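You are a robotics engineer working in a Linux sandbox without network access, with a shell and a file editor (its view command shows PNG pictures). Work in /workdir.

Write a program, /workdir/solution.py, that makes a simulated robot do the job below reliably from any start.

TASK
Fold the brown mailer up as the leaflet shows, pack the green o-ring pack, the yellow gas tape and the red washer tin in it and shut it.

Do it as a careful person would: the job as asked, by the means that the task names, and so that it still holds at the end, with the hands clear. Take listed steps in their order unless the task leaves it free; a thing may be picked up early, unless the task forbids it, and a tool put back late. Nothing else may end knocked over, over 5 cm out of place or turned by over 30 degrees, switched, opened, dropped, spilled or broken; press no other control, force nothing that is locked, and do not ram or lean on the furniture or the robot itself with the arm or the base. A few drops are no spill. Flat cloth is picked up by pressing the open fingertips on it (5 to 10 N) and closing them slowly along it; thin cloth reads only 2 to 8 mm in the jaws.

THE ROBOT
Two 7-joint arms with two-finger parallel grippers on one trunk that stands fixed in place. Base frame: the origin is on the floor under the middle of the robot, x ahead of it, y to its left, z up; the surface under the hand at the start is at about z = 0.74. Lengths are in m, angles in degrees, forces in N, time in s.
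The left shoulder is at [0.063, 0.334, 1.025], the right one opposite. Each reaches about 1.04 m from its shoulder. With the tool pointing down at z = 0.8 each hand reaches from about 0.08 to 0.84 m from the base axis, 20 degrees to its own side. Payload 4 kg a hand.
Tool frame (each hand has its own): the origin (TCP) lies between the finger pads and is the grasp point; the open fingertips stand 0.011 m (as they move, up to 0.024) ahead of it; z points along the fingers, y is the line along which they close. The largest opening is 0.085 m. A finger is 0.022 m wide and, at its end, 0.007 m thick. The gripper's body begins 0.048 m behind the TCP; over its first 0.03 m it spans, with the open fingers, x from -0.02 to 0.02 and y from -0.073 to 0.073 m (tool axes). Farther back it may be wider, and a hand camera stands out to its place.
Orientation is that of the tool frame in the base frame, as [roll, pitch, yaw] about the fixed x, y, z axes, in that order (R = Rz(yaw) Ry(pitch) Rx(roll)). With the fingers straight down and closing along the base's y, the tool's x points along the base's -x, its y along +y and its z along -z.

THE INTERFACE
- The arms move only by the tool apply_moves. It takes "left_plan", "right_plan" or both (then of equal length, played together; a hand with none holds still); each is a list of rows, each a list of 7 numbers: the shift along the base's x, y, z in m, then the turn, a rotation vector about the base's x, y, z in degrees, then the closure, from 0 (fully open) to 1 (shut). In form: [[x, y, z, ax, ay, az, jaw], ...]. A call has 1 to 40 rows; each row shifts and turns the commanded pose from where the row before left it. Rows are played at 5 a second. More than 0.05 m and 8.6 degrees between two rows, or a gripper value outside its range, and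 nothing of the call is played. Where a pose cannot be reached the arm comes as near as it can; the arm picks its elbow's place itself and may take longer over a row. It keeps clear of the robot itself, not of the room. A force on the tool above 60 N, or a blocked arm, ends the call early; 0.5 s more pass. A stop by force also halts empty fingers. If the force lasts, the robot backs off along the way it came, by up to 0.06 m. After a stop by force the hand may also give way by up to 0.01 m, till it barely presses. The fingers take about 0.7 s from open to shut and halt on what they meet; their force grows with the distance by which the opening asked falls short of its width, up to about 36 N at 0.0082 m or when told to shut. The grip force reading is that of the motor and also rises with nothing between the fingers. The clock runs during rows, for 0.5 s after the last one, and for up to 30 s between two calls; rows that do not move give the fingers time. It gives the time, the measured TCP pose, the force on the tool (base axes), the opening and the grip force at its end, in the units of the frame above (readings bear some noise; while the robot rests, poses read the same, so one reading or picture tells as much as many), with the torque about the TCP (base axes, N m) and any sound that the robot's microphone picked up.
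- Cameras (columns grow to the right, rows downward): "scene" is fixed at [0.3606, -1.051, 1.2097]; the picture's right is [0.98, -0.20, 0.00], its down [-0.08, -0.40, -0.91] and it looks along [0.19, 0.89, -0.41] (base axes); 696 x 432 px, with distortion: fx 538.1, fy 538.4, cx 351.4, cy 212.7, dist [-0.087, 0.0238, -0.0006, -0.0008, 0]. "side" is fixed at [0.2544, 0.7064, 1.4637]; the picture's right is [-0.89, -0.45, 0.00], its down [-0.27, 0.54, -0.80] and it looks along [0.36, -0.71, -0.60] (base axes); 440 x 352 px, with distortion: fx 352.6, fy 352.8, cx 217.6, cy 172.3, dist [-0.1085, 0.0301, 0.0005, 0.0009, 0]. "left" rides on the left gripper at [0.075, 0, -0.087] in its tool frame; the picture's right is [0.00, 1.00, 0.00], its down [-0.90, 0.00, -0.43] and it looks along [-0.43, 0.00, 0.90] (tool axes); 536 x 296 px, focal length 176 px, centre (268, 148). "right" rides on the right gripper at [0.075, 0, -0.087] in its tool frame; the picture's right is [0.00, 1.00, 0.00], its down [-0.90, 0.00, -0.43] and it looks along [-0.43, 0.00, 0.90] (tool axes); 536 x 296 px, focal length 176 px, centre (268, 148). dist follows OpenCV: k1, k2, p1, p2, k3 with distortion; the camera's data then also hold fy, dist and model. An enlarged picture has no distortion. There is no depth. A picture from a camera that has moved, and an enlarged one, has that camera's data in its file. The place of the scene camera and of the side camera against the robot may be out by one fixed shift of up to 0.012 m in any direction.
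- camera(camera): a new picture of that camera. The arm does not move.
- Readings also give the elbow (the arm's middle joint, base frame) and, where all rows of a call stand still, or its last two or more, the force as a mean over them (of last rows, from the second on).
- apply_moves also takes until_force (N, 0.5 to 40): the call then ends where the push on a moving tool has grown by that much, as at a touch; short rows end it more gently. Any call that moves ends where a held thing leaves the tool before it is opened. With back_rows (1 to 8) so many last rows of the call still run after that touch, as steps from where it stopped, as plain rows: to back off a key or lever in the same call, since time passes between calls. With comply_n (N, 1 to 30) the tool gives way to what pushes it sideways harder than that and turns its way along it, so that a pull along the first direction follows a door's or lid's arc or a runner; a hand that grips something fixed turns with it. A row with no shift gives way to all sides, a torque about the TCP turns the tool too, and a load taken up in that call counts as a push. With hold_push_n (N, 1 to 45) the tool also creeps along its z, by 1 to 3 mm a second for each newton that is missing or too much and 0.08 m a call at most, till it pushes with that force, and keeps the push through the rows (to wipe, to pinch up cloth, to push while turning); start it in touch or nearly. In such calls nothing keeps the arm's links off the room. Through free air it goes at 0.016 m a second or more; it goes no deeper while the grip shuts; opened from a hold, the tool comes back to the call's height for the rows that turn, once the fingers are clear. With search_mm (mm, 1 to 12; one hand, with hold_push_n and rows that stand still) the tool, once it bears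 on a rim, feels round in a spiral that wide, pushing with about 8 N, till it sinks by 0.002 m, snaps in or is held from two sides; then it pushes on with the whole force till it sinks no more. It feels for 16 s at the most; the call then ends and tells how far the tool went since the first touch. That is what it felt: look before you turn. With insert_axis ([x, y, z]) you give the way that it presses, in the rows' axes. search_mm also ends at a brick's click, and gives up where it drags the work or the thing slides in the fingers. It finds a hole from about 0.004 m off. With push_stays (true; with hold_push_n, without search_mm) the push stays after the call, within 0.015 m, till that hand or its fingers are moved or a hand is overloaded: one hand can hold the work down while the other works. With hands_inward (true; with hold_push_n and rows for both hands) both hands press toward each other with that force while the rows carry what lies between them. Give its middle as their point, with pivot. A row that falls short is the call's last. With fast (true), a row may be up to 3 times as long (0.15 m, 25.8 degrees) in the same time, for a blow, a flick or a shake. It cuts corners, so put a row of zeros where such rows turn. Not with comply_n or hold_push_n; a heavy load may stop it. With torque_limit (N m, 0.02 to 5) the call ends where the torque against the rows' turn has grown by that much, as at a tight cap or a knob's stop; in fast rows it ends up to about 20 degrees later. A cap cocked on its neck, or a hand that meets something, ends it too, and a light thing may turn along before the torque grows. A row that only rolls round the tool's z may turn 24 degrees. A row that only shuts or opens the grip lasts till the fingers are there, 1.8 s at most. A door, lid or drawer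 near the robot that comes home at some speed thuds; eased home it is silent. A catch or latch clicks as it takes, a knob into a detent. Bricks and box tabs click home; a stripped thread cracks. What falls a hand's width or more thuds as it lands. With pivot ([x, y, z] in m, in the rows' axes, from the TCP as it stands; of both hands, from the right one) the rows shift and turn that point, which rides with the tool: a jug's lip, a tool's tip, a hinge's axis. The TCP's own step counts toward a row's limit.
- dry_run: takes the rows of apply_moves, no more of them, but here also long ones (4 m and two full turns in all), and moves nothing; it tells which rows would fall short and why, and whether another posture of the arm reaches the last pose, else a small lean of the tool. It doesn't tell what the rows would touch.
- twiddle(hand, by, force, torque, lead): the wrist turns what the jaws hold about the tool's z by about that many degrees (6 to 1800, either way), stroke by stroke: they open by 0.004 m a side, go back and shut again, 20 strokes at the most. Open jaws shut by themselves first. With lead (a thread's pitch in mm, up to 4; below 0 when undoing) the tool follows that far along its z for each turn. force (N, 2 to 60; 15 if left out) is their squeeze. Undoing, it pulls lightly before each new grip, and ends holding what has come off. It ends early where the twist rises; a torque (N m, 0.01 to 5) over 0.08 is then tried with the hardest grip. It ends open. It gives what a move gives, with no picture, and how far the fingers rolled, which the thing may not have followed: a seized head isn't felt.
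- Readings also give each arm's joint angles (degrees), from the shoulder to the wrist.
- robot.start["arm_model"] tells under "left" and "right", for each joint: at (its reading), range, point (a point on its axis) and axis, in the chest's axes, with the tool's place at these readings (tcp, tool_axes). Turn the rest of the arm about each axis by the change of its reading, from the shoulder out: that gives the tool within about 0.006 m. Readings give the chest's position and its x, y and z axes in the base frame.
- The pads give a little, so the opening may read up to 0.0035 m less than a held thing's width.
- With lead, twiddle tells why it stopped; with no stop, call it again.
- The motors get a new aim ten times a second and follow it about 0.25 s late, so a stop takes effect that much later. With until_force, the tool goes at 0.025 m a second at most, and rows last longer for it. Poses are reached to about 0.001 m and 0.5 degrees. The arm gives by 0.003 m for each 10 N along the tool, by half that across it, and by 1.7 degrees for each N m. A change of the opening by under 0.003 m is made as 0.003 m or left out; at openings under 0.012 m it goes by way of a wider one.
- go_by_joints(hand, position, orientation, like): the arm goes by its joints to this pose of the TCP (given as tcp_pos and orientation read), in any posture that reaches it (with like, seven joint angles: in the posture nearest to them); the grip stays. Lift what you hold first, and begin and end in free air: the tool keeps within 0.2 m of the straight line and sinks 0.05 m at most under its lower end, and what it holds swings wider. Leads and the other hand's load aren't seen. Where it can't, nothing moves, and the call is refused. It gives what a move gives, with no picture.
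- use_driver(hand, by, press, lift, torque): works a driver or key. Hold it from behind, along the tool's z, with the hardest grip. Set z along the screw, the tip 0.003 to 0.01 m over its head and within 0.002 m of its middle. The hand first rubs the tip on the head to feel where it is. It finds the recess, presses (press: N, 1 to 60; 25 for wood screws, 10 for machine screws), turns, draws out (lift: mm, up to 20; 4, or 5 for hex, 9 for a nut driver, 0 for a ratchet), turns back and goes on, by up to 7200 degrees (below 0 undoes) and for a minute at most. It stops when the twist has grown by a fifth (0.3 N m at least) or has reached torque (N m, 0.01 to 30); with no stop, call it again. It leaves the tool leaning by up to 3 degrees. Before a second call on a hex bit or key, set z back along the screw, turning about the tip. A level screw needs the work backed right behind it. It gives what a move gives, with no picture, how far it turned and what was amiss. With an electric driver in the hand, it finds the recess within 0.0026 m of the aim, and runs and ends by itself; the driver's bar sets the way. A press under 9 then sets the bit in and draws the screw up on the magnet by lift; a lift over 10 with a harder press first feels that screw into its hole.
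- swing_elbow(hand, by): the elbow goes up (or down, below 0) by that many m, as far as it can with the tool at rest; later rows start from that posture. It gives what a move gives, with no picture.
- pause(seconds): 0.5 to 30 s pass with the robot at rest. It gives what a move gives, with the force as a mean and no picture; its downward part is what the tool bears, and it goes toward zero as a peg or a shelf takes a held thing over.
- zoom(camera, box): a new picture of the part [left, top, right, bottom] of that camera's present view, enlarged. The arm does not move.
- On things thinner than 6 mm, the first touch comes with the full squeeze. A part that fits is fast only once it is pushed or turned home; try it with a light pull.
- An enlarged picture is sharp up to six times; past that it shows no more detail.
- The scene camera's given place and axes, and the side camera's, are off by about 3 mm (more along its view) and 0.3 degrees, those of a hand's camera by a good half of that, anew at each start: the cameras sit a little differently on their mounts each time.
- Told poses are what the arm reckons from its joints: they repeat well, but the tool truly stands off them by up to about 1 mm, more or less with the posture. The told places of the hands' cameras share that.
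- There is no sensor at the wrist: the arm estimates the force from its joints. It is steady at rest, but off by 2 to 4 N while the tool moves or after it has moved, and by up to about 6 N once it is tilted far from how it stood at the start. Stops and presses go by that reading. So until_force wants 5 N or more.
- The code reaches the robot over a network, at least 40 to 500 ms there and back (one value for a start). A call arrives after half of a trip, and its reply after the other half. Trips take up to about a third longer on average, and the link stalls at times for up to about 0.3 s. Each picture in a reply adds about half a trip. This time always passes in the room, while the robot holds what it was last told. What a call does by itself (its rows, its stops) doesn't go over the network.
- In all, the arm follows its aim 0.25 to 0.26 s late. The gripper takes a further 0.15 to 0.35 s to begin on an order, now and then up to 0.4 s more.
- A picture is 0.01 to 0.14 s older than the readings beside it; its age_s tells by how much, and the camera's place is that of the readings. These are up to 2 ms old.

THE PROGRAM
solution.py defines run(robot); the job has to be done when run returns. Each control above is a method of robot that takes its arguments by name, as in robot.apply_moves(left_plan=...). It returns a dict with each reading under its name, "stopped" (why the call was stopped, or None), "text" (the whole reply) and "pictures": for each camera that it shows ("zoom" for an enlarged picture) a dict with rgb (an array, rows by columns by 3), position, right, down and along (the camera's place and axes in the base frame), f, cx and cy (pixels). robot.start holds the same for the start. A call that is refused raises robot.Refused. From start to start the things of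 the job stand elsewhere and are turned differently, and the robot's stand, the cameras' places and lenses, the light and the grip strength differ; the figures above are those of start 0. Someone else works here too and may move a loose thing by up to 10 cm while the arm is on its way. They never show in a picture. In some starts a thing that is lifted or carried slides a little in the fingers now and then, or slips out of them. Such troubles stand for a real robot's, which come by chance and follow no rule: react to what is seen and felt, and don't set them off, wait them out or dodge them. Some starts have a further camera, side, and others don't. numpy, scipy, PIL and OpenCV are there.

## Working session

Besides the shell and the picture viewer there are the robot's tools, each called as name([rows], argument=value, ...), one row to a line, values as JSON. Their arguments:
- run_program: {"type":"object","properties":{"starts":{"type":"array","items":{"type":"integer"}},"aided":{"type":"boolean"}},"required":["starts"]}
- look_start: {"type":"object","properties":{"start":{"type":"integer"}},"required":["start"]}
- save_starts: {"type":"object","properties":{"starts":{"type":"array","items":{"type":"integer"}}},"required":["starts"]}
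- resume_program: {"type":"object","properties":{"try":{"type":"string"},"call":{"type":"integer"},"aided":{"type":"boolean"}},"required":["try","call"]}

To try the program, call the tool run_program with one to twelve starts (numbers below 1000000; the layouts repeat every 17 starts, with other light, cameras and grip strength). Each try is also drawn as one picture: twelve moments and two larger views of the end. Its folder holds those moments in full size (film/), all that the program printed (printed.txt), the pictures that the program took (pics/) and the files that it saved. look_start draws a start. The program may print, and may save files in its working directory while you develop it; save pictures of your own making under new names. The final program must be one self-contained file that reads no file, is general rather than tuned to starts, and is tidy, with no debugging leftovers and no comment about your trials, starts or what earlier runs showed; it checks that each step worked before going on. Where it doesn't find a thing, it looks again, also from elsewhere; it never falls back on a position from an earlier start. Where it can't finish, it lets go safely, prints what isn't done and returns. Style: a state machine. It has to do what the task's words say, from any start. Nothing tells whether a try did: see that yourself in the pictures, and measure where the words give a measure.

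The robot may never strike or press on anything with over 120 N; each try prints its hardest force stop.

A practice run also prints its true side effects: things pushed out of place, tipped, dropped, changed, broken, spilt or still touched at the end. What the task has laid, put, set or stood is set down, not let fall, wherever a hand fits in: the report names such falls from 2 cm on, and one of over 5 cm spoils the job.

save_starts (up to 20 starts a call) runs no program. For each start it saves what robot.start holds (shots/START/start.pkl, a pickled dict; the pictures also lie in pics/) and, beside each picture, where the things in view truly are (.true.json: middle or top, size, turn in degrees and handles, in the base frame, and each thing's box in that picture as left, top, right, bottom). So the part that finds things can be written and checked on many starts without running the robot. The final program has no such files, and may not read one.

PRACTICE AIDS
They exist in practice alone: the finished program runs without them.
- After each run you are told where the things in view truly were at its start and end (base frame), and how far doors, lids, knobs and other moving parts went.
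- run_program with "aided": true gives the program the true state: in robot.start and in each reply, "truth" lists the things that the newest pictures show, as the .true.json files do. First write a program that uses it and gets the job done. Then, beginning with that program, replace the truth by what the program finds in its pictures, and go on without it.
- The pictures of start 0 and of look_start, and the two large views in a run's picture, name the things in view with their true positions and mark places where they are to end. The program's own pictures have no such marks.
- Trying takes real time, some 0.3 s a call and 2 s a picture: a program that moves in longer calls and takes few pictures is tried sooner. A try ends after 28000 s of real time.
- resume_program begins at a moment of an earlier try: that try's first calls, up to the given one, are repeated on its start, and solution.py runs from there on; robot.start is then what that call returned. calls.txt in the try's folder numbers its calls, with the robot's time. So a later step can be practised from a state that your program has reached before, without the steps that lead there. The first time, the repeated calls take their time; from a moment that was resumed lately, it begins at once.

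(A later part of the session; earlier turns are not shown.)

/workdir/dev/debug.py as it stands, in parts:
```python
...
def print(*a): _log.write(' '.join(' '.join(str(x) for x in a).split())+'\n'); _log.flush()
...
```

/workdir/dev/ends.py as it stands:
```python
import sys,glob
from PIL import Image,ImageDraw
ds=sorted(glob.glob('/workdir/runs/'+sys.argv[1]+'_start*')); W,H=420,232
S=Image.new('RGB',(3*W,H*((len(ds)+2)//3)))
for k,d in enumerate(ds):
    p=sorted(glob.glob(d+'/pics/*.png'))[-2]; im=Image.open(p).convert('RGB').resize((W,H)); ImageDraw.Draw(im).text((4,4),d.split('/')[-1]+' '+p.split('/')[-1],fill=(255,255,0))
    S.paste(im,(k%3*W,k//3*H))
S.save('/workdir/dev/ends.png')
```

run_program(starts=[3001,3002,3003,3004,3005,3006,3007,3008,3009,3010])

```text
start 3001: the program ran to its end; ended at 1483 s after 510 calls; force stops 0; side effects: none; picture: runs/071_start3001/film.png
truly, at the start (base frame, m): brown mailer middle [0.493, -0.208, 0.741], turned -88.0 degrees; green o-ring pack middle [0.696, -0.411, 0.748], turned -35.0 degrees; brown mailer inside top [0.497, -0.208, 0.743], turned -88.0 degrees; yellow gas tape middle [0.443, -0.513, 0.748], turned -156.0 degrees; red washer tin middle [0.677, 0.335, 0.748], turned -180.0 degrees; brown mailer left front ear middle [0.397, -0.09, 0.741], turned to -0.0 degrees (shut 90.0, open 0.0); brown mailer left inner wall middle [0.486, 0.0, 0.741], turned to 0.0 degrees (shut 90.0, open 0.0); brown mailer left wall top middle [0.487, -0.037, 0.741], turned to 0.0 degrees (shut 90.0, open 0.0); brown mailer right inner wall middle [0.5, -0.416, 0.741], turned to 0.0 degrees (shut 90.0, open 0.0); brown mailer left outer wall middle [0.488, -0.075, 0.741], turned to -0.0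 degrees (shut 90.0, open 0.0); brown mailer right wall top middle [0.499, -0.378, 0.741], turned to 0.0 degrees (shut 90.0, open 0.0); brown mailer right outer wall middle [0.497, -0.341, 0.741], turned to -0.0 degrees (shut 90.0, open 0.0); brown mailer right front ear middle [0.405, -0.332, 0.741], turned to -0.0 degrees (shut 90.0, open 0.0); brown mailer right back ear middle [0.589, -0.326, 0.741], turned to 0.0 degrees (shut 90.0, open 0.0); brown mailer front wall middle [0.4, -0.211, 0.741], turned to 0.0 degrees (shut 90.0, open 0.0); brown mailer left back ear middle [0.581, -0.083, 0.741], turned to 0.0 degrees (shut 90.0, open 0.0)
truly, at the end (base frame, m): brown mailer middle [0.559, 0.012, 0.741], turned -87.0 degrees; green o-ring pack middle [0.538, 0.011, 0.751], turned -87.0 degrees; brown mailer inside top [0.563, 0.012, 0.743], turned -87.0 degrees; yellow gas tape middle [0.589, -0.032, 0.751], turned -155.0 degrees; red washer tin middle [0.584, 0.036, 0.751], turned -177.0 degrees; brown mailer left wall top middle [0.554, 0.107, 0.81], turned to 90.9 degrees (shut 90.0, open 0.0); brown mailer left front ear middle [0.521, 0.105, 0.775], turned to 89.5 degrees (shut 90.0, open 0.0); brown mailer right wall top middle [0.563, -0.083, 0.81], turned to 91.2 degrees (shut 90.0, open 0.0); brown mailer left outer wall middle [0.554, 0.11, 0.776], turned to 89.6 degrees (shut 90.0, open 0.0); brown mailer left inner wall middle [0.555, 0.103, 0.776], turned to 88.5 degrees (shut 90.0, open 0.0); brown mailer left lid wing middle [0.556, 0.093, 0.783], turned to 103.2 degrees (shut 90.0, open 0.0); brown mailer right front ear middle [0.53, -0.085, 0.775], turned to 89.5 degrees (shut 90.0, open 0.0); brown mailer left back ear middle [0.586, 0.108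, 0.774], turned to 89.5 degrees (shut 90.0, open 0.0); brown mailer right outer wall middle [0.563, -0.087, 0.776], turned to 89.6 degrees (shut 90.0, open 0.0); brown mailer right inner wall middle [0.563, -0.08, 0.776], turned to 88.2 degrees (shut 90.0, open 0.0); brown mailer right lid wing middle [0.564, -0.071, 0.783], turned to 100.2 degrees (shut 90.0, open 0.0)
truly, parts that move: brown mailer left front ear turns from 90 (shut) to 0 (open) degrees: -0 at the start, -52.4 to 169.7 on the way, 89.5 at the end; brown mailer left inner wall turns from 90 (shut) to 0 (open) degrees: 0 at the start, -1.6 to 108.8 on the way, 88.5 at the end; brown mailer left wall top turns from 90 (shut) to 0 (open) degrees: 0 at the start, 0 to 99 on the way, 90.9 at the end; brown mailer right inner wall turns from 90 (shut) to 0 (open) degrees: 0 at the start, 0 to 108.4 on the way, 88.2 at the end; brown mailer left outer wall turns from 90 (shut) to 0 (open) degrees: -0 at the start, -0 to 90.4 on the way, 89.6 at the end; brown mailer right wall top turns from 90 (shut) to 0 (open) degrees: 0 at the start, 0 to 97.9 on the way, 91.2 at the end; brown mailer right outer wall turns from 90 (shut) to 0 (open) degrees: -0 at the start, -0 to 90.4 on the way, 89.6 at the end; brown mailer right front ear turns from 90 (shut) to 0 (open) degrees: -0 at the start, -61.4 to 167.3 on the way, 89.5 at the end
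The mailer is folded, packed and shut.

start 3002: the program ran to its end; ended at 1491 s after 553 calls; force stops 0; side effects: none; picture: runs/071_start3002/film.png
truly, at the start (base frame, m): brown mailer middle [0.574, -0.075, 0.741], turned -123.0 degrees; green o-ring pack middle [0.509, -0.42, 0.748], turned 73.0 degrees; brown mailer inside top [0.578, -0.077, 0.743], turned -123.0 degrees; yellow gas tape middle [0.381, -0.346, 0.748], turned -74.0 degrees; red washer tin middle [0.379, 0.319, 0.748], turned -63.0 degrees; brown mailer left front ear middle [0.562, 0.077, 0.741], turned to -0.0 degrees (shut 90.0, open 0.0); brown mailer right inner wall middle [0.462, -0.25, 0.741], turned to 0.0 degrees (shut 90.0, open 0.0); brown mailer right lid wing middle [0.669, -0.27, 0.741], turned to 0.0 degrees (shut 90.0, open 0.0); brown mailer left wall top middle [0.667, 0.069, 0.741], turned to 0.0 degrees (shut 90.0, open 0.0); brown mailer left outer wall middle [0.646, 0.037, 0.741], turned to -0.0 degrees (shut 90.0, open 0.0); brown mailer right back ear middle [0.586, -0.227, 0.741], turned to 0.0 degrees (shut 90.0, open 0.0); brown mailer front wall middle [0.496, -0.024, 0.741], turned to 0.0 degrees (shut 90.0, open 0.0); brown mailer left inner wall middle [0.687, 0.1, 0.741], turned to 0.0 degrees (shut 90.0, open 0.0); brown mailer right wall top middle [0.482, -0.219, 0.741], turned to 0.0 degrees (shut 90.0, open 0.0); brown mailer right outer wall middle [0.502, -0.187, 0.741], turned to -0.0 degrees (shut 90.0, open 0.0); brown mailer left back ear middle [0.717, -0.023, 0.741], turned to 0.0 degrees (shut 90.0, open 0.0)
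truly, at the end (base frame, m): brown mailer middle [0.549, 0.005, 0.741], turned -88.0 degrees; green o-ring pack middle [0.528, 0.003, 0.751], turned 92.0 degrees; brown mailer inside top [0.553, 0.005, 0.743], turned -88.0 degrees; yellow gas tape middle [0.579, -0.039, 0.751], turned -103.0 degrees; red washer tin middle [0.579, 0.03, 0.751], turned -101.0 degrees; brown mailer left wall top middle [0.546, 0.1, 0.811], turned to 90.3 degrees (shut 90.0, open 0.0); brown mailer right wall top middle [0.552, -0.09, 0.811], turned to 89.8 degrees (shut 90.0, open 0.0); brown mailer left front ear middle [0.513, 0.099, 0.775], turned to 89.5 degrees (shut 90.0, open 0.0); brown mailer left outer wall middle [0.546, 0.104, 0.776], turned to 89.6 degrees (shut 90.0, open 0.0); brown mailer right front ear middle [0.519, -0.091, 0.775], turned to 89.5 degrees (shut 90.0, open 0.0); brown mailer left inner wall middle [0.546, 0.097, 0.777], turned to 89.1 degrees (shut 90.0, open 0.0); brown mailer left lid wing middle [0.547, 0.086, 0.783], turned to 103.2 degrees (shut 90.0, open 0.0); brown mailer right outer wall middle [0.552, -0.093, 0.776], turned to 89.6 degrees (shut 90.0, open 0.0); brown mailer right inner wall middle [0.552, -0.086, 0.777], turned to 89.6 degrees (shut 90.0, open 0.0); brown mailer right lid wing middle [0.553, -0.077, 0.783], turned to 100.3 degrees (shut 90.0, open 0.0); brown mailer left back ear middle [0.578, 0.101, 0.774], turned to 89.5 degrees (shut 90.0, open 0.0)
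truly, parts that move: brown mailer left front ear turns from 90 (shut) to 0 (open) degrees: -0 at the start, -59.4 to 166.7 on the way, 89.5 at the end; brown mailer right inner wall turns from 90 (shut) to 0 (open) degrees: 0 at the start, 0 to 109.4 on the way, 89.6 at the end; brown mailer right lid wing turns from 90 (shut) to 0 (open) degrees: 0 at the start, 0 to 172 on the way, 100.3 at the end; brown mailer left wall top turns from 90 (shut) to 0 (open) degrees: 0 at the start, 0 to 98.1 on the way, 90.3 at the end; brown mailer left outer wall turns from 90 (shut) to 0 (open) degrees: -0 at the start, -0 to 90.4 on the way, 89.6 at the end; brown mailer right back ear turns from 90 (shut) to 0 (open) degrees: 0 at the start, -65.2 to 167.1 on the way, 89.5 at the end; brown mailer front wall turns from 90 (shut) to 0 (open) degrees: 0 at the start, 0 to 157.3 on the way, 89.2 at the end; brown mailer left inner wall turns from 90 (shut) to 0 (open) degrees: 0 at the start, -1.3 to 107.9 on the way, 89.1 at the end
The mailer is folded, packed and shut.

start 3003: the program ran to its end; ended at 1679 s after 623 calls; force stops 0; side effects: none; picture: runs/071_start3003/film.png
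truly, at the start (base frame, m): brown mailer middle [0.565, 0.026, 0.741], turned 114.0 degrees; green o-ring pack middle [0.668, -0.266, 0.748], turned -145.0 degrees; brown mailer inside top [0.561, 0.024, 0.743], turned 114.0 degrees; yellow gas tape middle [0.431, -0.293, 0.748], turned 57.0 degrees; red washer tin middle [0.573, 0.335, 0.748], turned 84.0 degrees; brown mailer right inner wall middle [0.48, 0.216, 0.741], turned to 0.0 degrees (shut 90.0, open 0.0); brown mailer right wall top middle [0.495, 0.182, 0.741], turned to 0.0 degrees (shut 90.0, open 0.0); brown mailer right outer wall middle [0.511, 0.147, 0.741], turned to -0.0 degrees (shut 90.0, open 0.0); brown mailer right front ear middle [0.599, 0.174, 0.741], turned to -0.0 degrees (shut 90.0, open 0.0); brown mailer left inner wall middle [0.65, -0.164, 0.741], turned to 0.0 degrees (shut 90.0, open 0.0); brown mailer left lid wing middle [0.442, -0.153, 0.741], turned to 0.0 degrees (shut 90.0, open 0.0); brown mailer left back ear middle [0.53, -0.122, 0.741], turned to 0.0 degrees (shut 90.0, open 0.0); brown mailer right back ear middle [0.431, 0.099, 0.741], turned to 0.0 degrees (shut 90.0, open 0.0); brown mailer left wall top middle [0.635, -0.13, 0.741], turned to 0.0 degrees (shut 90.0, open 0.0); brown mailer left outer wall middle [0.619, -0.095, 0.741], turned to -0.0 degrees (shut 90.0, open 0.0); brown mailer right lid wing middle [0.349, 0.053, 0.741], turned to 0.0 degrees (shut 90.0, open 0.0)
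truly, at the end (base frame, m): brown mailer middle [0.552, 0.0, 0.741], turned -87.0 degrees; green o-ring pack middle [0.529, -0.01, 0.751], turned -86.0 degrees; brown mailer inside top [0.556, 0.001, 0.743], turned -87.0 degrees; yellow gas tape middle [0.581, -0.045, 0.751], turned 55.0 degrees; red washer tin middle [0.579, 0.025, 0.751], turned 87.0 degrees; brown mailer left wall top middle [0.547, 0.095, 0.811], turned to 90.3 degrees (shut 90.0, open 0.0); brown mailer right wall top middle [0.558, -0.095, 0.811], turned to 89.8 degrees (shut 90.0, open 0.0); brown mailer left front ear middle [0.514, 0.093, 0.775], turned to 89.5 degrees (shut 90.0, open 0.0); brown mailer right front ear middle [0.525, -0.097, 0.775], turned to 89.5 degrees (shut 90.0, open 0.0); brown mailer left outer wall middle [0.547, 0.099, 0.776], turned to 89.6 degrees (shut 90.0, open 0.0); brown mailer left inner wall middle [0.547, 0.092, 0.776], turned to 89.1 degrees (shut 90.0, open 0.0); brown mailer right outer wall middle [0.558, -0.098, 0.776], turned to 89.6 degrees (shut 90.0, open 0.0); brown mailer left lid wing middle [0.549, 0.081, 0.783], turned to 103.2 degrees (shut 90.0, open 0.0); brown mailer right inner wall middle [0.557, -0.091, 0.777], turned to 89.6 degrees (shut 90.0, open 0.0); brown mailer right lid wing middle [0.558, -0.082, 0.783], turned to 100.2 degrees (shut 90.0, open 0.0); brown mailer left back ear middle [0.579, 0.097, 0.774], turned to 89.5 degrees (shut 90.0, open 0.0)
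truly, parts that move: brown mailer right inner wall turns from 90 (shut) to 0 (open) degrees: 0 at the start, -0.3 to 108.4 on the way, 89.6 at the end; brown mailer right wall top turns from 90 (shut) to 0 (open) degrees: 0 at the start, 0 to 98.3 on the way, 89.8 at the end; brown mailer right outer wall turns from 90 (shut) to 0 (open) degrees: -0 at the start, -0.1 to 90.4 on the way, 89.6 at the end; brown mailer right front ear turns from 90 (shut) to 0 (open) degrees: -0 at the start, -59.8 to 165.1 on the way, 89.5 at the end; brown mailer left inner wall turns from 90 (shut) to 0 (open) degrees: 0 at the start, -1.1 to 107.7 on the way, 89.1 at the end; brown mailer left lid wing turns from 90 (shut) to 0 (open) degrees: 0 at the start, 0 to 172 on the way, 103.2 at the end; brown mailer left back ear turns from 90 (shut) to 0 (open) degrees: 0 at the start, -44.1 to 166.9 on the way, 89.5 at the end; brown mailer right back ear turns from 90 (shut) to 0 (open) degrees: 0 at the start, -60.2 to 166.6 on the way, 89.5 at the end
Setback in pack: stopped in row 12 (right hand): the held thing left the tool; the commanded pose is now the measured one
The mailer is folded, packed and shut.

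start 3004: the program ran to its end; ended at 1555 s after 530 calls; force stops 0; side effects: none; picture: runs/071_start3004/film.png
truly, at the start (base frame, m): brown mailer middle [0.592, -0.067, 0.741], turned -122.0 degrees; green o-ring pack middle [0.608, -0.434, 0.748], turned -80.0 degrees; brown mailer inside top [0.596, -0.069, 0.743], turned -122.0 degrees; yellow gas tape middle [0.514, -0.419, 0.748], turned -67.0 degrees; red washer tin middle [0.504, 0.266, 0.748], turned -7.0 degrees; brown mailer left front ear middle [0.578, 0.085, 0.741], turned to -0.0 degrees (shut 90.0, open 0.0); brown mailer front wall middle [0.513, -0.017, 0.741], turned to 0.0 degrees (shut 90.0, open 0.0); brown mailer left outer wall middle [0.663, 0.046, 0.741], turned to -0.0 degrees (shut 90.0, open 0.0); brown mailer left wall top middle [0.683, 0.078, 0.741], turned to 0.0 degrees (shut 90.0, open 0.0); brown mailer right inner wall middle [0.482, -0.243, 0.741], turned to 0.0 degrees (shut 90.0, open 0.0); brown mailer left inner wall middle [0.703, 0.11, 0.741], turned to 0.0 degrees (shut 90.0, open 0.0); brown mailer right wall top middle [0.501, -0.212, 0.741], turned to 0.0 degrees (shut 90.0, open 0.0); brown mailer right back ear middle [0.606, -0.218, 0.741], turned to 0.0 degrees (shut 90.0, open 0.0); brown mailer left back ear middle [0.735, -0.013, 0.741], turned to 0.0 degrees (shut 90.0, open 0.0); brown mailer right front ear middle [0.45, -0.121, 0.741], turned to -0.0 degrees (shut 90.0, open 0.0); brown mailer right outer wall middle [0.522, -0.18, 0.741], turned to -0.0 degrees (shut 90.0, open 0.0)
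truly, at the end (base frame, m): brown mailer middle [0.556, 0.001, 0.741], turned -87.0 degrees; green o-ring pack middle [0.535, 0.001, 0.751], turned -86.0 degrees; brown mailer inside top [0.56, 0.001, 0.743], turned -87.0 degrees; yellow gas tape middle [0.587, -0.043, 0.751], turned -68.0 degrees; red washer tin middle [0.585, 0.027, 0.751], turned -6.0 degrees; brown mailer left wall top middle [0.551, 0.096, 0.811], turned to 89.4 degrees (shut 90.0, open 0.0); brown mailer right wall top middle [0.561, -0.094, 0.81], turned to 90.8 degrees (shut 90.0, open 0.0); brown mailer left front ear middle [0.518, 0.094, 0.775], turned to 89.5 degrees (shut 90.0, open 0.0); brown mailer right front ear middle [0.528, -0.096, 0.775], turned to 89.5 degrees (shut 90.0, open 0.0); brown mailer left outer wall middle [0.551, 0.099, 0.776], turned to 89.6 degrees (shut 90.0, open 0.0); brown mailer right outer wall middle [0.561, -0.098, 0.776], turned to 89.6 degrees (shut 90.0, open 0.0); brown mailer left inner wall middle [0.552, 0.092, 0.777], turned to 90.0 degrees (shut 90.0, open 0.0); brown mailer left lid wing middle [0.553, 0.082, 0.783], turned to 103.2 degrees (shut 90.0, open 0.0); brown mailer right inner wall middle [0.561, -0.091, 0.776], turned to 88.6 degrees (shut 90.0, open 0.0); brown mailer right lid wing middle [0.562, -0.081, 0.783], turned to 102.6 degrees (shut 90.0, open 0.0); brown mailer left back ear middle [0.583, 0.097, 0.774], turned to 89.5 degrees (shut 90.0, open 0.0)
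truly, parts that move: brown mailer left front ear turns from 90 (shut) to 0 (open) degrees: -0 at the start, -59.7 to 171.9 on the way, 89.5 at the end; brown mailer front wall turns from 90 (shut) to 0 (open) degrees: 0 at the start, 0 to 157.5 on the way, 89.2 at the end; brown mailer left outer wall turns from 90 (shut) to 0 (open) degrees: -0 at the start, -0 to 90.4 on the way, 89.6 at the end; brown mailer left wall top turns from 90 (shut) to 0 (open) degrees: 0 at the start, -0.1 to 99.8 on the way, 89.4 at the end; brown mailer right inner wall turns from 90 (shut) to 0 (open) degrees: 0 at the start, -0.4 to 100.2 on the way, 88.6 at the end; brown mailer left inner wall turns from 90 (shut) to 0 (open) degrees: 0 at the start, -0.6 to 107.8 on the way, 90 at the end; brown mailer right wall top turns from 90 (shut) to 0 (open) degrees: 0 at the start, 0 to 98.4 on the way, 90.8 at the end; brown mailer right back ear turns from 90 (shut) to 0 (open) degrees: 0 at the start, -63.7 to 163.8 on the way, 89.5 at the end
The mailer is folded, packed and shut.

start 3005: the program ran to its end; ended at 1628 s after 550 calls; force stops 0; side effects: none; picture: runs/071_start3005/film.png
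truly, at the start (base frame, m): brown mailer middle [0.573, -0.059, 0.741], turned 58.0 degrees; green o-ring pack middle [0.441, -0.496, 0.748], turned 58.0 degrees; brown mailer inside top [0.57, -0.057, 0.743], turned 58.0 degrees; yellow gas tape middle [0.582, -0.478, 0.748], turned 146.0 degrees; red washer tin middle [0.579, 0.216, 0.748], turned -122.0 degrees; brown mailer right back ear middle [0.559, 0.092, 0.741], turned to 0.0 degrees (shut 90.0, open 0.0); brown mailer back wall middle [0.494, -0.01, 0.741], turned to -0.0 degrees (shut 90.0, open 0.0); brown mailer right lid wing middle [0.476, 0.135, 0.741], turned to 0.0 degrees (shut 90.0, open 0.0); brown mailer right outer wall middle [0.644, 0.053, 0.741], turned to -0.0 degrees (shut 90.0, open 0.0); brown mailer right wall top middle [0.664, 0.085, 0.741], turned to 0.0 degrees (shut 90.0, open 0.0); brown mailer lid middle [0.416, 0.039, 0.741], turned to -0.0 degrees (shut 90.0, open 0.0); brown mailer right inner wall middle [0.684, 0.117, 0.741], turned to 0.0 degrees (shut 90.0, open 0.0); brown mailer left inner wall middle [0.462, -0.236, 0.741], turned to 0.0 degrees (shut 90.0, open 0.0); brown mailer right front ear middle [0.715, -0.006, 0.741], turned to -0.0 degrees (shut 90.0, open 0.0); brown mailer left wall top middle [0.482, -0.204, 0.741], turned to 0.0 degrees (shut 90.0, open 0.0); brown mailer tuck flap middle [0.341, 0.086, 0.741], turned to -0.0 degrees (shut 90.0, open 0.0)
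truly, at the end (base frame, m): brown mailer middle [0.549, 0.012, 0.741], turned -87.0 degrees; green o-ring pack middle [0.525, 0.013, 0.751], turned 94.0 degrees; brown mailer inside top [0.553, 0.013, 0.743], turned -87.0 degrees; yellow gas tape middle [0.576, -0.03, 0.751], turned 144.0 degrees; red washer tin middle [0.575, 0.041, 0.751], turned -119.0 degrees; brown mailer left wall top middle [0.543, 0.107, 0.81], turned to 90.6 degrees (shut 90.0, open 0.0); brown mailer left front ear middle [0.51, 0.105, 0.775], turned to 89.5 degrees (shut 90.0, open 0.0); brown mailer right wall top middle [0.555, -0.083, 0.81], turned to 92.6 degrees (shut 90.0, open 0.0); brown mailer left outer wall middle [0.543, 0.111, 0.776], turned to 89.6 degrees (shut 90.0, open 0.0); brown mailer left inner wall middle [0.543, 0.104, 0.776], turned to 88.8 degrees (shut 90.0, open 0.0); brown mailer left lid wing middle [0.545, 0.093, 0.783], turned to 103.2 degrees (shut 90.0, open 0.0); brown mailer right front ear middle [0.522, -0.085, 0.775], turned to 89.5 degrees (shut 90.0, open 0.0); brown mailer left back ear middle [0.575, 0.109, 0.774], turned to 89.5 degrees (shut 90.0, open 0.0); brown mailer right outer wall middle [0.555, -0.086, 0.776], turned to 89.6 degrees (shut 90.0, open 0.0); brown mailer right inner wall middle [0.554, -0.079, 0.776], turned to 86.8 degrees (shut 90.0, open 0.0); brown mailer right lid wing middle [0.555, -0.07, 0.783], turned to 100.7 degrees (shut 90.0, open 0.0)
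truly, parts that move: brown mailer right back ear turns from 90 (shut) to 0 (open) degrees: 0 at the start, -60.9 to 163.2 on the way, 89.5 at the end; brown mailer back wall turns from 90 (shut) to 0 (open) degrees: -0 at the start, -0.1 to 155.6 on the way, 91.1 at the end; brown mailer right lid wing turns from 90 (shut) to 0 (open) degrees: 0 at the start, -0.1 to 172 on the way, 100.7 at the end; brown mailer right outer wall turns from 90 (shut) to 0 (open) degrees: -0 at the start, -0 to 90.4 on the way, 89.6 at the end; brown mailer right wall top turns from 90 (shut) to 0 (open) degrees: 0 at the start, 0 to 99.7 on the way, 92.6 at the end; brown mailer lid turns from 90 (shut) to 0 (open) degrees: -0 at the start, -1.2 to 91.2 on the way, 91.1 at the end; brown mailer right inner wall turns from 90 (shut) to 0 (open) degrees: 0 at the start, 0 to 107.6 on the way, 86.8 at the end; brown mailer left inner wall turns from 90 (shut) to 0 (open) degrees: 0 at the start, -0.7 to 107.6 on the way, 88.8 at the end
The mailer is folded, packed and shut.

start 3006: the program ran to its end; ended at 1445 s after 544 calls; force stops 0; side effects: none; picture: runs/071_start3006/film.png
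truly, at the start (base frame, m): brown mailer middle [0.552, 0.018, 0.741], turned -2.0 degrees; green o-ring pack middle [0.638, -0.297, 0.748], turned -124.0 degrees; brown mailer inside top [0.552, 0.022, 0.743], turned -2.0 degrees; yellow gas tape middle [0.397, -0.201, 0.748], turned 72.0 degrees; red washer tin middle [0.526, 0.468, 0.748], turned -89.0 degrees; brown mailer front wall middle [0.55, -0.075, 0.741], turned to 0.0 degrees (shut 90.0, open 0.0); brown mailer left front ear middle [0.428, -0.071, 0.741], turned to -0.0 degrees (shut 90.0, open 0.0); brown mailer right front ear middle [0.671, -0.077, 0.741], turned to -0.0 degrees (shut 90.0, open 0.0); brown mailer left lid wing middle [0.444, 0.206, 0.741], turned to 0.0 degrees (shut 90.0, open 0.0); brown mailer left back ear middle [0.433, 0.113, 0.741], turned to 0.0 degrees (shut 90.0, open 0.0); brown mailer left outer wall middle [0.419, 0.021, 0.741], turned to -0.0 degrees (shut 90.0, open 0.0); brown mailer left wall top middle [0.381, 0.022, 0.741], turned to 0.0 degrees (shut 90.0, open 0.0); brown mailer lid middle [0.557, 0.203, 0.741], turned to -0.0 degrees (shut 90.0, open 0.0); brown mailer back wall middle [0.554, 0.112, 0.741], turned to -0.0 degrees (shut 90.0, open 0.0); brown mailer left inner wall middle [0.344, 0.023, 0.741], turned to 0.0 degrees (shut 90.0, open 0.0); brown mailer right outer wall middle [0.685, 0.015, 0.741], turned to -0.0 degrees (shut 90.0, open 0.0)
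truly, at the end (base frame, m): brown mailer middle [0.56, -0.005, 0.741], turned -88.0 degrees; green o-ring pack middle [0.539, -0.002, 0.751], turned -87.0 degrees; brown mailer inside top [0.564, -0.005, 0.743], turned -88.0 degrees; yellow gas tape middle [0.589, -0.049, 0.751], turned 80.0 degrees; red washer tin middle [0.586, 0.02, 0.751], turned -86.0 degrees; brown mailer right wall top middle [0.564, -0.1, 0.81], turned to 92.2 degrees (shut 90.0, open 0.0); brown mailer left wall top middle [0.557, 0.09, 0.81], turned to 91.0 degrees (shut 90.0, open 0.0); brown mailer right front ear middle [0.531, -0.101, 0.775], turned to 89.5 degrees (shut 90.0, open 0.0); brown mailer left front ear middle [0.524, 0.089, 0.775], turned to 89.5 degrees (shut 90.0, open 0.0); brown mailer right outer wall middle [0.564, -0.103, 0.776], turned to 89.6 degrees (shut 90.0, open 0.0); brown mailer left outer wall middle [0.557, 0.094, 0.776], turned to 89.6 degrees (shut 90.0, open 0.0); brown mailer right inner wall middle [0.564, -0.096, 0.776], turned to 87.2 degrees (shut 90.0, open 0.0); brown mailer right lid wing middle [0.565, -0.087, 0.783], turned to 100.6 degrees (shut 90.0, open 0.0); brown mailer left inner wall middle [0.557, 0.086, 0.776], turned to 88.4 degrees (shut 90.0, open 0.0); brown mailer left lid wing middle [0.558, 0.076, 0.783], turned to 103.2 degrees (shut 90.0, open 0.0); brown mailer right back ear middle [0.596, -0.099, 0.774], turned to 89.5 degrees (shut 90.0, open 0.0)
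truly, parts that move: brown mailer front wall turns from 90 (shut) to 0 (open) degrees: 0 at the start, 0 to 155.4 on the way, 89.2 at the end; brown mailer left front ear turns from 90 (shut) to 0 (open) degrees: -0 at the start, -51.6 to 166.1 on the way, 89.5 at the end; brown mailer right front ear turns from 90 (shut) to 0 (open) degrees: -0 at the start, -61.6 to 164.2 on the way, 89.5 at the end; brown mailer left lid wing turns from 90 (shut) to 0 (open) degrees: 0 at the start, 0 to 172 on the way, 103.2 at the end; brown mailer left back ear turns from 90 (shut) to 0 (open) degrees: 0 at the start, -52.6 to 167 on the way, 89.5 at the end; brown mailer left outer wall turns from 90 (shut) to 0 (open) degrees: -0 at the start, -0 to 90.4 on the way, 89.6 at the end; brown mailer left wall top turns from 90 (shut) to 0 (open) degrees: 0 at the start, -0.3 to 99.8 on the way, 91 at the end; brown mailer lid turns from 90 (shut) to 0 (open) degrees: -0 at the start, -1.1 to 91.2 on the way, 91.1 at the end
The mailer is folded, packed and shut.

start 3007: the program ran to its end; ended at 1690 s after 639 calls; force stops 0; side effects: none; picture: runs/071_start3007/film.png
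truly, at the start (base frame, m): brown mailer middle [0.565, 0.131, 0.741], turned 126.0 degrees; green o-ring pack middle [0.529, -0.301, 0.748], turned -154.0 degrees; brown mailer inside top [0.562, 0.129, 0.743], turned 126.0 degrees; yellow gas tape middle [0.684, -0.218, 0.748], turned -45.0 degrees; red washer tin middle [0.616, 0.371, 0.748], turned -81.0 degrees; brown mailer right front ear middle [0.567, 0.283, 0.741], turned to -0.0 degrees (shut 90.0, open 0.0); brown mailer right outer wall middle [0.486, 0.238, 0.741], turned to -0.0 degrees (shut 90.0, open 0.0); brown mailer right wall top middle [0.464, 0.268, 0.741], turned to 0.0 degrees (shut 90.0, open 0.0); brown mailer right inner wall middle [0.442, 0.298, 0.741], turned to 0.0 degrees (shut 90.0, open 0.0); brown mailer front wall middle [0.64, 0.186, 0.741], turned to 0.0 degrees (shut 90.0, open 0.0); brown mailer right back ear middle [0.419, 0.174, 0.741], turned to 0.0 degrees (shut 90.0, open 0.0); brown mailer back wall middle [0.49, 0.075, 0.741], turned to -0.0 degrees (shut 90.0, open 0.0); brown mailer left lid wing middle [0.483, -0.07, 0.741], turned to 0.0 degrees (shut 90.0, open 0.0); brown mailer left front ear middle [0.712, 0.088, 0.741], turned to -0.0 degrees (shut 90.0, open 0.0); brown mailer right lid wing middle [0.349, 0.111, 0.741], turned to 0.0 degrees (shut 90.0, open 0.0); brown mailer tuck flap middle [0.345, -0.032, 0.741], turned to -0.0 degrees (shut 90.0, open 0.0)
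truly, at the end (base frame, m): brown mailer middle [0.55, 0.0, 0.741], turned -88.0 degrees; green o-ring pack middle [0.528, 0.006, 0.751], turned -87.0 degrees; brown mailer inside top [0.554, 0.0, 0.743], turned -88.0 degrees; yellow gas tape middle [0.58, -0.044, 0.751], turned -43.0 degrees; red washer tin middle [0.574, 0.025, 0.751], turned -79.0 degrees; brown mailer left wall top middle [0.546, 0.095, 0.811], turned to 88.6 degrees (shut 90.0, open 0.0); brown mailer right wall top middle [0.553, -0.095, 0.81], turned to 90.5 degrees (shut 90.0, open 0.0); brown mailer right front ear middle [0.52, -0.096, 0.775], turned to 89.5 degrees (shut 90.0, open 0.0); brown mailer left front ear middle [0.513, 0.094, 0.775], turned to 89.5 degrees (shut 90.0, open 0.0); brown mailer left outer wall middle [0.546, 0.098, 0.776], turned to 89.6 degrees (shut 90.0, open 0.0); brown mailer right outer wall middle [0.553, -0.098, 0.776], turned to 89.6 degrees (shut 90.0, open 0.0); brown mailer left inner wall middle [0.546, 0.091, 0.777], turned to 90.8 degrees (shut 90.0, open 0.0); brown mailer right inner wall middle [0.553, -0.091, 0.776], turned to 89.0 degrees (shut 90.0, open 0.0); brown mailer left lid wing middle [0.548, 0.081, 0.783], turned to 103.2 degrees (shut 90.0, open 0.0); brown mailer right lid wing middle [0.554, -0.082, 0.783], turned to 100.0 degrees (shut 90.0, open 0.0); brown mailer left back ear middle [0.578, 0.096, 0.774], turned to 89.5 degrees (shut 90.0, open 0.0)
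truly, parts that move: brown mailer right front ear turns from 90 (shut) to 0 (open) degrees: -0 at the start, -59.2 to 167.1 on the way, 89.5 at the end; brown mailer right outer wall turns from 90 (shut) to 0 (open) degrees: -0 at the start, -0 to 90.4 on the way, 89.6 at the end; brown mailer right wall top turns from 90 (shut) to 0 (open) degrees: 0 at the start, 0 to 98 on the way, 90.5 at the end; brown mailer right inner wall turns from 90 (shut) to 0 (open) degrees: 0 at the start, 0 to 105.3 on the way, 89 at the end; brown mailer front wall turns from 90 (shut) to 0 (open) degrees: 0 at the start, 0 to 150.4 on the way, 89.2 at the end; brown mailer right back ear turns from 90 (shut) to 0 (open) degrees: 0 at the start, -59.1 to 163.6 on the way, 89.5 at the end; brown mailer back wall turns from 90 (shut) to 0 (open) degrees: -0 at the start, -0 to 150.8 on the way, 91.1 at the end; brown mailer left lid wing turns from 90 (shut) to 0 (open) degrees: 0 at the start, 0 to 172 on the way, 103.2 at the end
The mailer is folded, packed and shut.

start 3008: the program ran to its end; ended at 1545 s after 580 calls; force stops 0; side effects: none; picture: runs/071_start3008/film.png
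truly, at the start (base frame, m): brown mailer middle [0.532, -0.113, 0.741], turned -53.0 degrees; green o-ring pack middle [0.797, -0.276, 0.748], turned 49.0 degrees; brown mailer inside top [0.535, -0.11, 0.743], turned -53.0 degrees; yellow gas tape middle [0.504, -0.343, 0.748], turned -51.0 degrees; red washer tin middle [0.693, 0.203, 0.748], turned -44.0 degrees; brown mailer right front ear middle [0.531, -0.265, 0.741], turned to -0.0 degrees (shut 90.0, open 0.0); brown mailer front wall middle [0.458, -0.169, 0.741], turned to 0.0 degrees (shut 90.0, open 0.0); brown mailer left inner wall middle [0.407, 0.054, 0.741], turned to 0.0 degrees (shut 90.0, open 0.0); brown mailer left wall top middle [0.43, 0.024, 0.741], turned to 0.0 degrees (shut 90.0, open 0.0); brown mailer left outer wall middle [0.452, -0.006, 0.741], turned to -0.0 degrees (shut 90.0, open 0.0); brown mailer left back ear middle [0.533, 0.04, 0.741], turned to 0.0 degrees (shut 90.0, open 0.0); brown mailer right outer wall middle [0.612, -0.219, 0.741], turned to -0.0 degrees (shut 90.0, open 0.0); brown mailer right wall top middle [0.635, -0.249, 0.741], turned to 0.0 degrees (shut 90.0, open 0.0); brown mailer right inner wall middle [0.657, -0.279, 0.741], turned to 0.0 degrees (shut 90.0, open 0.0); brown mailer left lid wing middle [0.613, 0.089, 0.741], turned to 0.0 degrees (shut 90.0, open 0.0); brown mailer left front ear middle [0.386, -0.071, 0.741], turned to -0.0 degrees (shut 90.0, open 0.0)
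truly, at the end (base frame, m): brown mailer middle [0.559, 0.001, 0.741], turned -87.0 degrees; green o-ring pack middle [0.538, 0.002, 0.751], turned 94.0 degrees; brown mailer inside top [0.563, 0.001, 0.743], turned -87.0 degrees; yellow gas tape middle [0.591, -0.045, 0.751], turned -38.0 degrees; red washer tin middle [0.586, 0.025, 0.751], turned -42.0 degrees; brown mailer left wall top middle [0.553, 0.096, 0.811], turned to 90.3 degrees (shut 90.0, open 0.0); brown mailer right wall top middle [0.564, -0.094, 0.811], turned to 89.7 degrees (shut 90.0, open 0.0); brown mailer left front ear middle [0.521, 0.094, 0.775], turned to 89.5 degrees (shut 90.0, open 0.0); brown mailer right front ear middle [0.531, -0.096, 0.775], turned to 89.5 degrees (shut 90.0, open 0.0); brown mailer left outer wall middle [0.553, 0.099, 0.776], turned to 89.6 degrees (shut 90.0, open 0.0); brown mailer left inner wall middle [0.554, 0.092, 0.776], turned to 89.1 degrees (shut 90.0, open 0.0); brown mailer right outer wall middle [0.564, -0.097, 0.776], turned to 89.6 degrees (shut 90.0, open 0.0); brown mailer left lid wing middle [0.555, 0.082, 0.783], turned to 103.2 degrees (shut 90.0, open 0.0); brown mailer right inner wall middle [0.564, -0.09, 0.777], turned to 89.7 degrees (shut 90.0, open 0.0); brown mailer right lid wing middle [0.564, -0.081, 0.783], turned to 101.1 degrees (shut 90.0, open 0.0); brown mailer left back ear middle [0.585, 0.098, 0.774], turned to 89.5 degrees (shut 90.0, open 0.0)
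truly, parts that move: brown mailer right front ear turns from 90 (shut) to 0 (open) degrees: -0 at the start, -64.1 to 166.6 on the way, 89.5 at the end; brown mailer front wall turns from 90 (shut) to 0 (open) degrees: 0 at the start, 0 to 157.9 on the way, 89.2 at the end; brown mailer left inner wall turns from 90 (shut) to 0 (open) degrees: 0 at the start, -1.4 to 109.3 on the way, 89.1 at the end; brown mailer left wall top turns from 90 (shut) to 0 (open) degrees: 0 at the start, 0 to 98.2 on the way, 90.3 at the end; brown mailer left outer wall turns from 90 (shut) to 0 (open) degrees: -0 at the start, -0 to 90.4 on the way, 89.6 at the end; brown mailer left back ear turns from 90 (shut) to 0 (open) degrees: 0 at the start, -57.5 to 164.4 on the way, 89.5 at the end; brown mailer right outer wall turns from 90 (shut) to 0 (open) degrees: -0 at the start, -0.1 to 90.4 on the way, 89.6 at the end; brown mailer right wall top turns from 90 (shut) to 0 (open) degrees: 0 at the start, 0 to 98.3 on the way, 89.7 at the end
The mailer is folded, packed and shut.

start 3009: the program ran to its end; ended at 1586 s after 537 calls; force stops 0; side effects: none; picture: runs/071_start3009/film.png
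truly, at the start (base frame, m): brown mailer middle [0.611, -0.229, 0.741], turned -64.0 degrees; green o-ring pack middle [0.522, -0.52, 0.748], turned 10.0 degrees; brown mailer inside top [0.615, -0.227, 0.743], turned -64.0 degrees; yellow gas tape middle [0.477, -0.43, 0.748], turned -72.0 degrees; red washer tin middle [0.615, 0.069, 0.748], turned -59.0 degrees; brown mailer left inner wall middle [0.52, -0.042, 0.741], turned to 0.0 degrees (shut 90.0, open 0.0); brown mailer right front ear middle [0.582, -0.379, 0.741], turned to -0.0 degrees (shut 90.0, open 0.0); brown mailer left wall top middle [0.536, -0.076, 0.741], turned to 0.0 degrees (shut 90.0, open 0.0); brown mailer left front ear middle [0.475, -0.16, 0.741], turned to -0.0 degrees (shut 90.0, open 0.0); brown mailer left outer wall middle [0.553, -0.11, 0.741], turned to -0.0 degrees (shut 90.0, open 0.0); brown mailer right inner wall middle [0.702, -0.416, 0.741], turned to 0.0 degrees (shut 90.0, open 0.0); brown mailer right wall top middle [0.686, -0.383, 0.741], turned to 0.0 degrees (shut 90.0, open 0.0); brown mailer front wall middle [0.527, -0.27, 0.741], turned to 0.0 degrees (shut 90.0, open 0.0); brown mailer right outer wall middle [0.669, -0.349, 0.741], turned to -0.0 degrees (shut 90.0, open 0.0); brown mailer left back ear middle [0.641, -0.08, 0.741], turned to 0.0 degrees (shut 90.0, open 0.0)
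truly, at the end (base frame, m): brown mailer middle [0.559, -0.004, 0.741], turned -90.0 degrees; green o-ring pack middle [0.538, -0.007, 0.751], turned 92.0 degrees; brown mailer inside top [0.563, -0.004, 0.743], turned -90.0 degrees; yellow gas tape middle [0.584, -0.054, 0.751], turned -74.0 degrees; red washer tin middle [0.587, 0.017, 0.751], turned -34.0 degrees; brown mailer right wall top middle [0.559, -0.1, 0.81], turned to 90.7 degrees (shut 90.0, open 0.0); brown mailer left wall top middle [0.559, 0.091, 0.81], turned to 91.5 degrees (shut 90.0, open 0.0); brown mailer right front ear middle [0.526, -0.1, 0.775], turned to 89.5 degrees (shut 90.0, open 0.0); brown mailer left front ear middle [0.526, 0.091, 0.775], turned to 89.5 degrees (shut 90.0, open 0.0); brown mailer right outer wall middle [0.559, -0.103, 0.776], turned to 89.6 degrees (shut 90.0, open 0.0); brown mailer right inner wall middle [0.559, -0.096, 0.776], turned to 88.7 degrees (shut 90.0, open 0.0); brown mailer left outer wall middle [0.559, 0.094, 0.776], turned to 89.6 degrees (shut 90.0, open 0.0); brown mailer right lid wing middle [0.56, -0.087, 0.783], turned to 100.7 degrees (shut 90.0, open 0.0); brown mailer left inner wall middle [0.559, 0.087, 0.776], turned to 87.9 degrees (shut 90.0, open 0.0); brown mailer left lid wing middle [0.56, 0.077, 0.783], turned to 103.2 degrees (shut 90.0, open 0.0); brown mailer right back ear middle [0.591, -0.099, 0.774], turned to 89.5 degrees (shut 90.0, open 0.0)
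truly, parts that move: brown mailer left inner wall turns from 90 (shut) to 0 (open) degrees: 0 at the start, -1 to 108.1 on the way, 87.9 at the end; brown mailer right front ear turns from 90 (shut) to 0 (open) degrees: -0 at the start, -63.9 to 162.5 on the way, 89.5 at the end; brown mailer left wall top turns from 90 (shut) to 0 (open) degrees: 0 at the start, 0 to 98.1 on the way, 91.5 at the end; brown mailer left front ear turns from 90 (shut) to 0 (open) degrees: -0 at the start, -62.7 to 170 on the way, 89.5 at the end; brown mailer left outer wall turns from 90 (shut) to 0 (open) degrees: -0 at the start, -0 to 90.3 on the way, 89.6 at the end; brown mailer right inner wall turns from 90 (shut) to 0 (open) degrees: 0 at the start, 0 to 109.2 on the way, 88.7 at the end; brown mailer right wall top turns from 90 (shut) to 0 (open) degrees: 0 at the start, 0 to 98 on the way, 90.7 at the end; brown mailer front wall turns from 90 (shut) to 0 (open) degrees: 0 at the start, 0 to 158.3 on the way, 89.2 at the end
Setback in pack: stopped in row 5 (left hand): the held thing left the tool; the commanded pose is now the measured one
The mailer is folded, packed and shut.

start 3010: the program ran to its end; ended at 1839 s after 596 calls; force stops 0; side effects: none; picture: runs/071_start3010/film.png
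truly, at the start (base frame, m): brown mailer middle [0.564, -0.061, 0.741], turned -89.0 degrees; green o-ring pack middle [0.703, -0.289, 0.748], turned 65.0 degrees; brown mailer inside top [0.568, -0.061, 0.743], turned -89.0 degrees; yellow gas tape middle [0.573, -0.407, 0.748], turned -91.0 degrees; red washer tin middle [0.624, 0.303, 0.748], turned 99.0 degrees; brown mailer left outer wall middle [0.561, 0.072, 0.741], turned to -0.0 degrees (shut 90.0, open 0.0); brown mailer left wall top middle [0.56, 0.11, 0.741], turned to 0.0 degrees (shut 90.0, open 0.0); brown mailer left front ear middle [0.469, 0.058, 0.741], turned to -0.0 degrees (shut 90.0, open 0.0); brown mailer left inner wall middle [0.559, 0.147, 0.741], turned to 0.0 degrees (shut 90.0, open 0.0); brown mailer left back ear middle [0.653, 0.062, 0.741], turned to 0.0 degrees (shut 90.0, open 0.0); brown mailer front wall middle [0.47, -0.063, 0.741], turned to 0.0 degrees (shut 90.0, open 0.0); brown mailer back wall middle [0.657, -0.059, 0.741], turned to -0.0 degrees (shut 90.0, open 0.0); brown mailer left lid wing middle [0.747, 0.056, 0.741], turned to 0.0 degrees (shut 90.0, open 0.0); brown mailer right front ear middle [0.474, -0.184, 0.741], turned to -0.0 degrees (shut 90.0, open 0.0); brown mailer right inner wall middle [0.568, -0.269, 0.741], turned to 0.0 degrees (shut 90.0, open 0.0); brown mailer right wall top middle [0.568, -0.232, 0.741], turned to 0.0 degrees (shut 90.0, open 0.0)
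truly, at the end (base frame, m): brown mailer middle [0.565, 0.0, 0.741], turned -89.0 degrees; green o-ring pack middle [0.544, 0.001, 0.751], turned 92.0 degrees; brown mailer inside top [0.569, 0.0, 0.743], turned -89.0 degrees; yellow gas tape middle [0.594, -0.046, 0.751], turned -90.0 degrees; red washer tin middle [0.592, 0.024, 0.751], turned 101.0 degrees; brown mailer left wall top middle [0.562, 0.095, 0.811], turned to 90.0 degrees (shut 90.0, open 0.0); brown mailer right wall top middle [0.567, -0.096, 0.811], turned to 90.3 degrees (shut 90.0, open 0.0); brown mailer left front ear middle [0.529, 0.094, 0.775], turned to 89.5 degrees (shut 90.0, open 0.0); brown mailer right front ear middle [0.534, -0.096, 0.775], turned to 89.5 degrees (shut 90.0, open 0.0); brown mailer left outer wall middle [0.562, 0.098, 0.776], turned to 89.6 degrees (shut 90.0, open 0.0); brown mailer right outer wall middle [0.567, -0.099, 0.776], turned to 89.6 degrees (shut 90.0, open 0.0); brown mailer left inner wall middle [0.562, 0.091, 0.777], turned to 89.4 degrees (shut 90.0, open 0.0); brown mailer right inner wall middle [0.567, -0.092, 0.777], turned to 89.1 degrees (shut 90.0, open 0.0); brown mailer left lid wing middle [0.564, 0.081, 0.783], turned to 103.2 degrees (shut 90.0, open 0.0); brown mailer right lid wing middle [0.568, -0.083, 0.783], turned to 100.8 degrees (shut 90.0, open 0.0); brown mailer left back ear middle [0.594, 0.096, 0.774], turned to 89.5 degrees (shut 90.0, open 0.0)
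truly, parts that move: brown mailer left outer wall turns from 90 (shut) to 0 (open) degrees: -0 at the start, -0 to 90.3 on the way, 89.6 at the end; brown mailer left wall top turns from 90 (shut) to 0 (open) degrees: 0 at the start, 0 to 97.8 on the way, 90 at the end; brown mailer left front ear turns from 90 (shut) to 0 (open) degrees: -0 at the start, -59.3 to 166.8 on the way, 89.5 at the end; brown mailer left inner wall turns from 90 (shut) to 0 (open) degrees: 0 at the start, -1 to 108.9 on the way, 89.4 at the end; brown mailer left back ear turns from 90 (shut) to 0 (open) degrees: 0 at the start, -60.3 to 165 on the way, 89.5 at the end; brown mailer front wall turns from 90 (shut) to 0 (open) degrees: 0 at the start, 0 to 157.4 on the way, 89.2 at the end; brown mailer back wall turns from 90 (shut) to 0 (open) degrees: -0 at the start, -0.2 to 157.3 on the way, 91.1 at the end; brown mailer left lid wing turns from 90 (shut) to 0 (open) degrees: 0 at the start, 0 to 172 on the way, 103.2 at the end
Setback in lift_ears: the edge of the card is not to be felt
Setback in raise_walls: the right back ear is not between the fingers
The mailer is folded, packed and shut.
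```

```bash
cd /workdir; python3 dev/ends.py 071; python3 -c "
from PIL import Image; print(Image.open('dev/ends.png').size, Image.open('runs/071_start3010/film.png').size)"; cmp solution.py dev/final_d.py && echo same
```

```text
(1260, 928) (1280, 1000)
same
```

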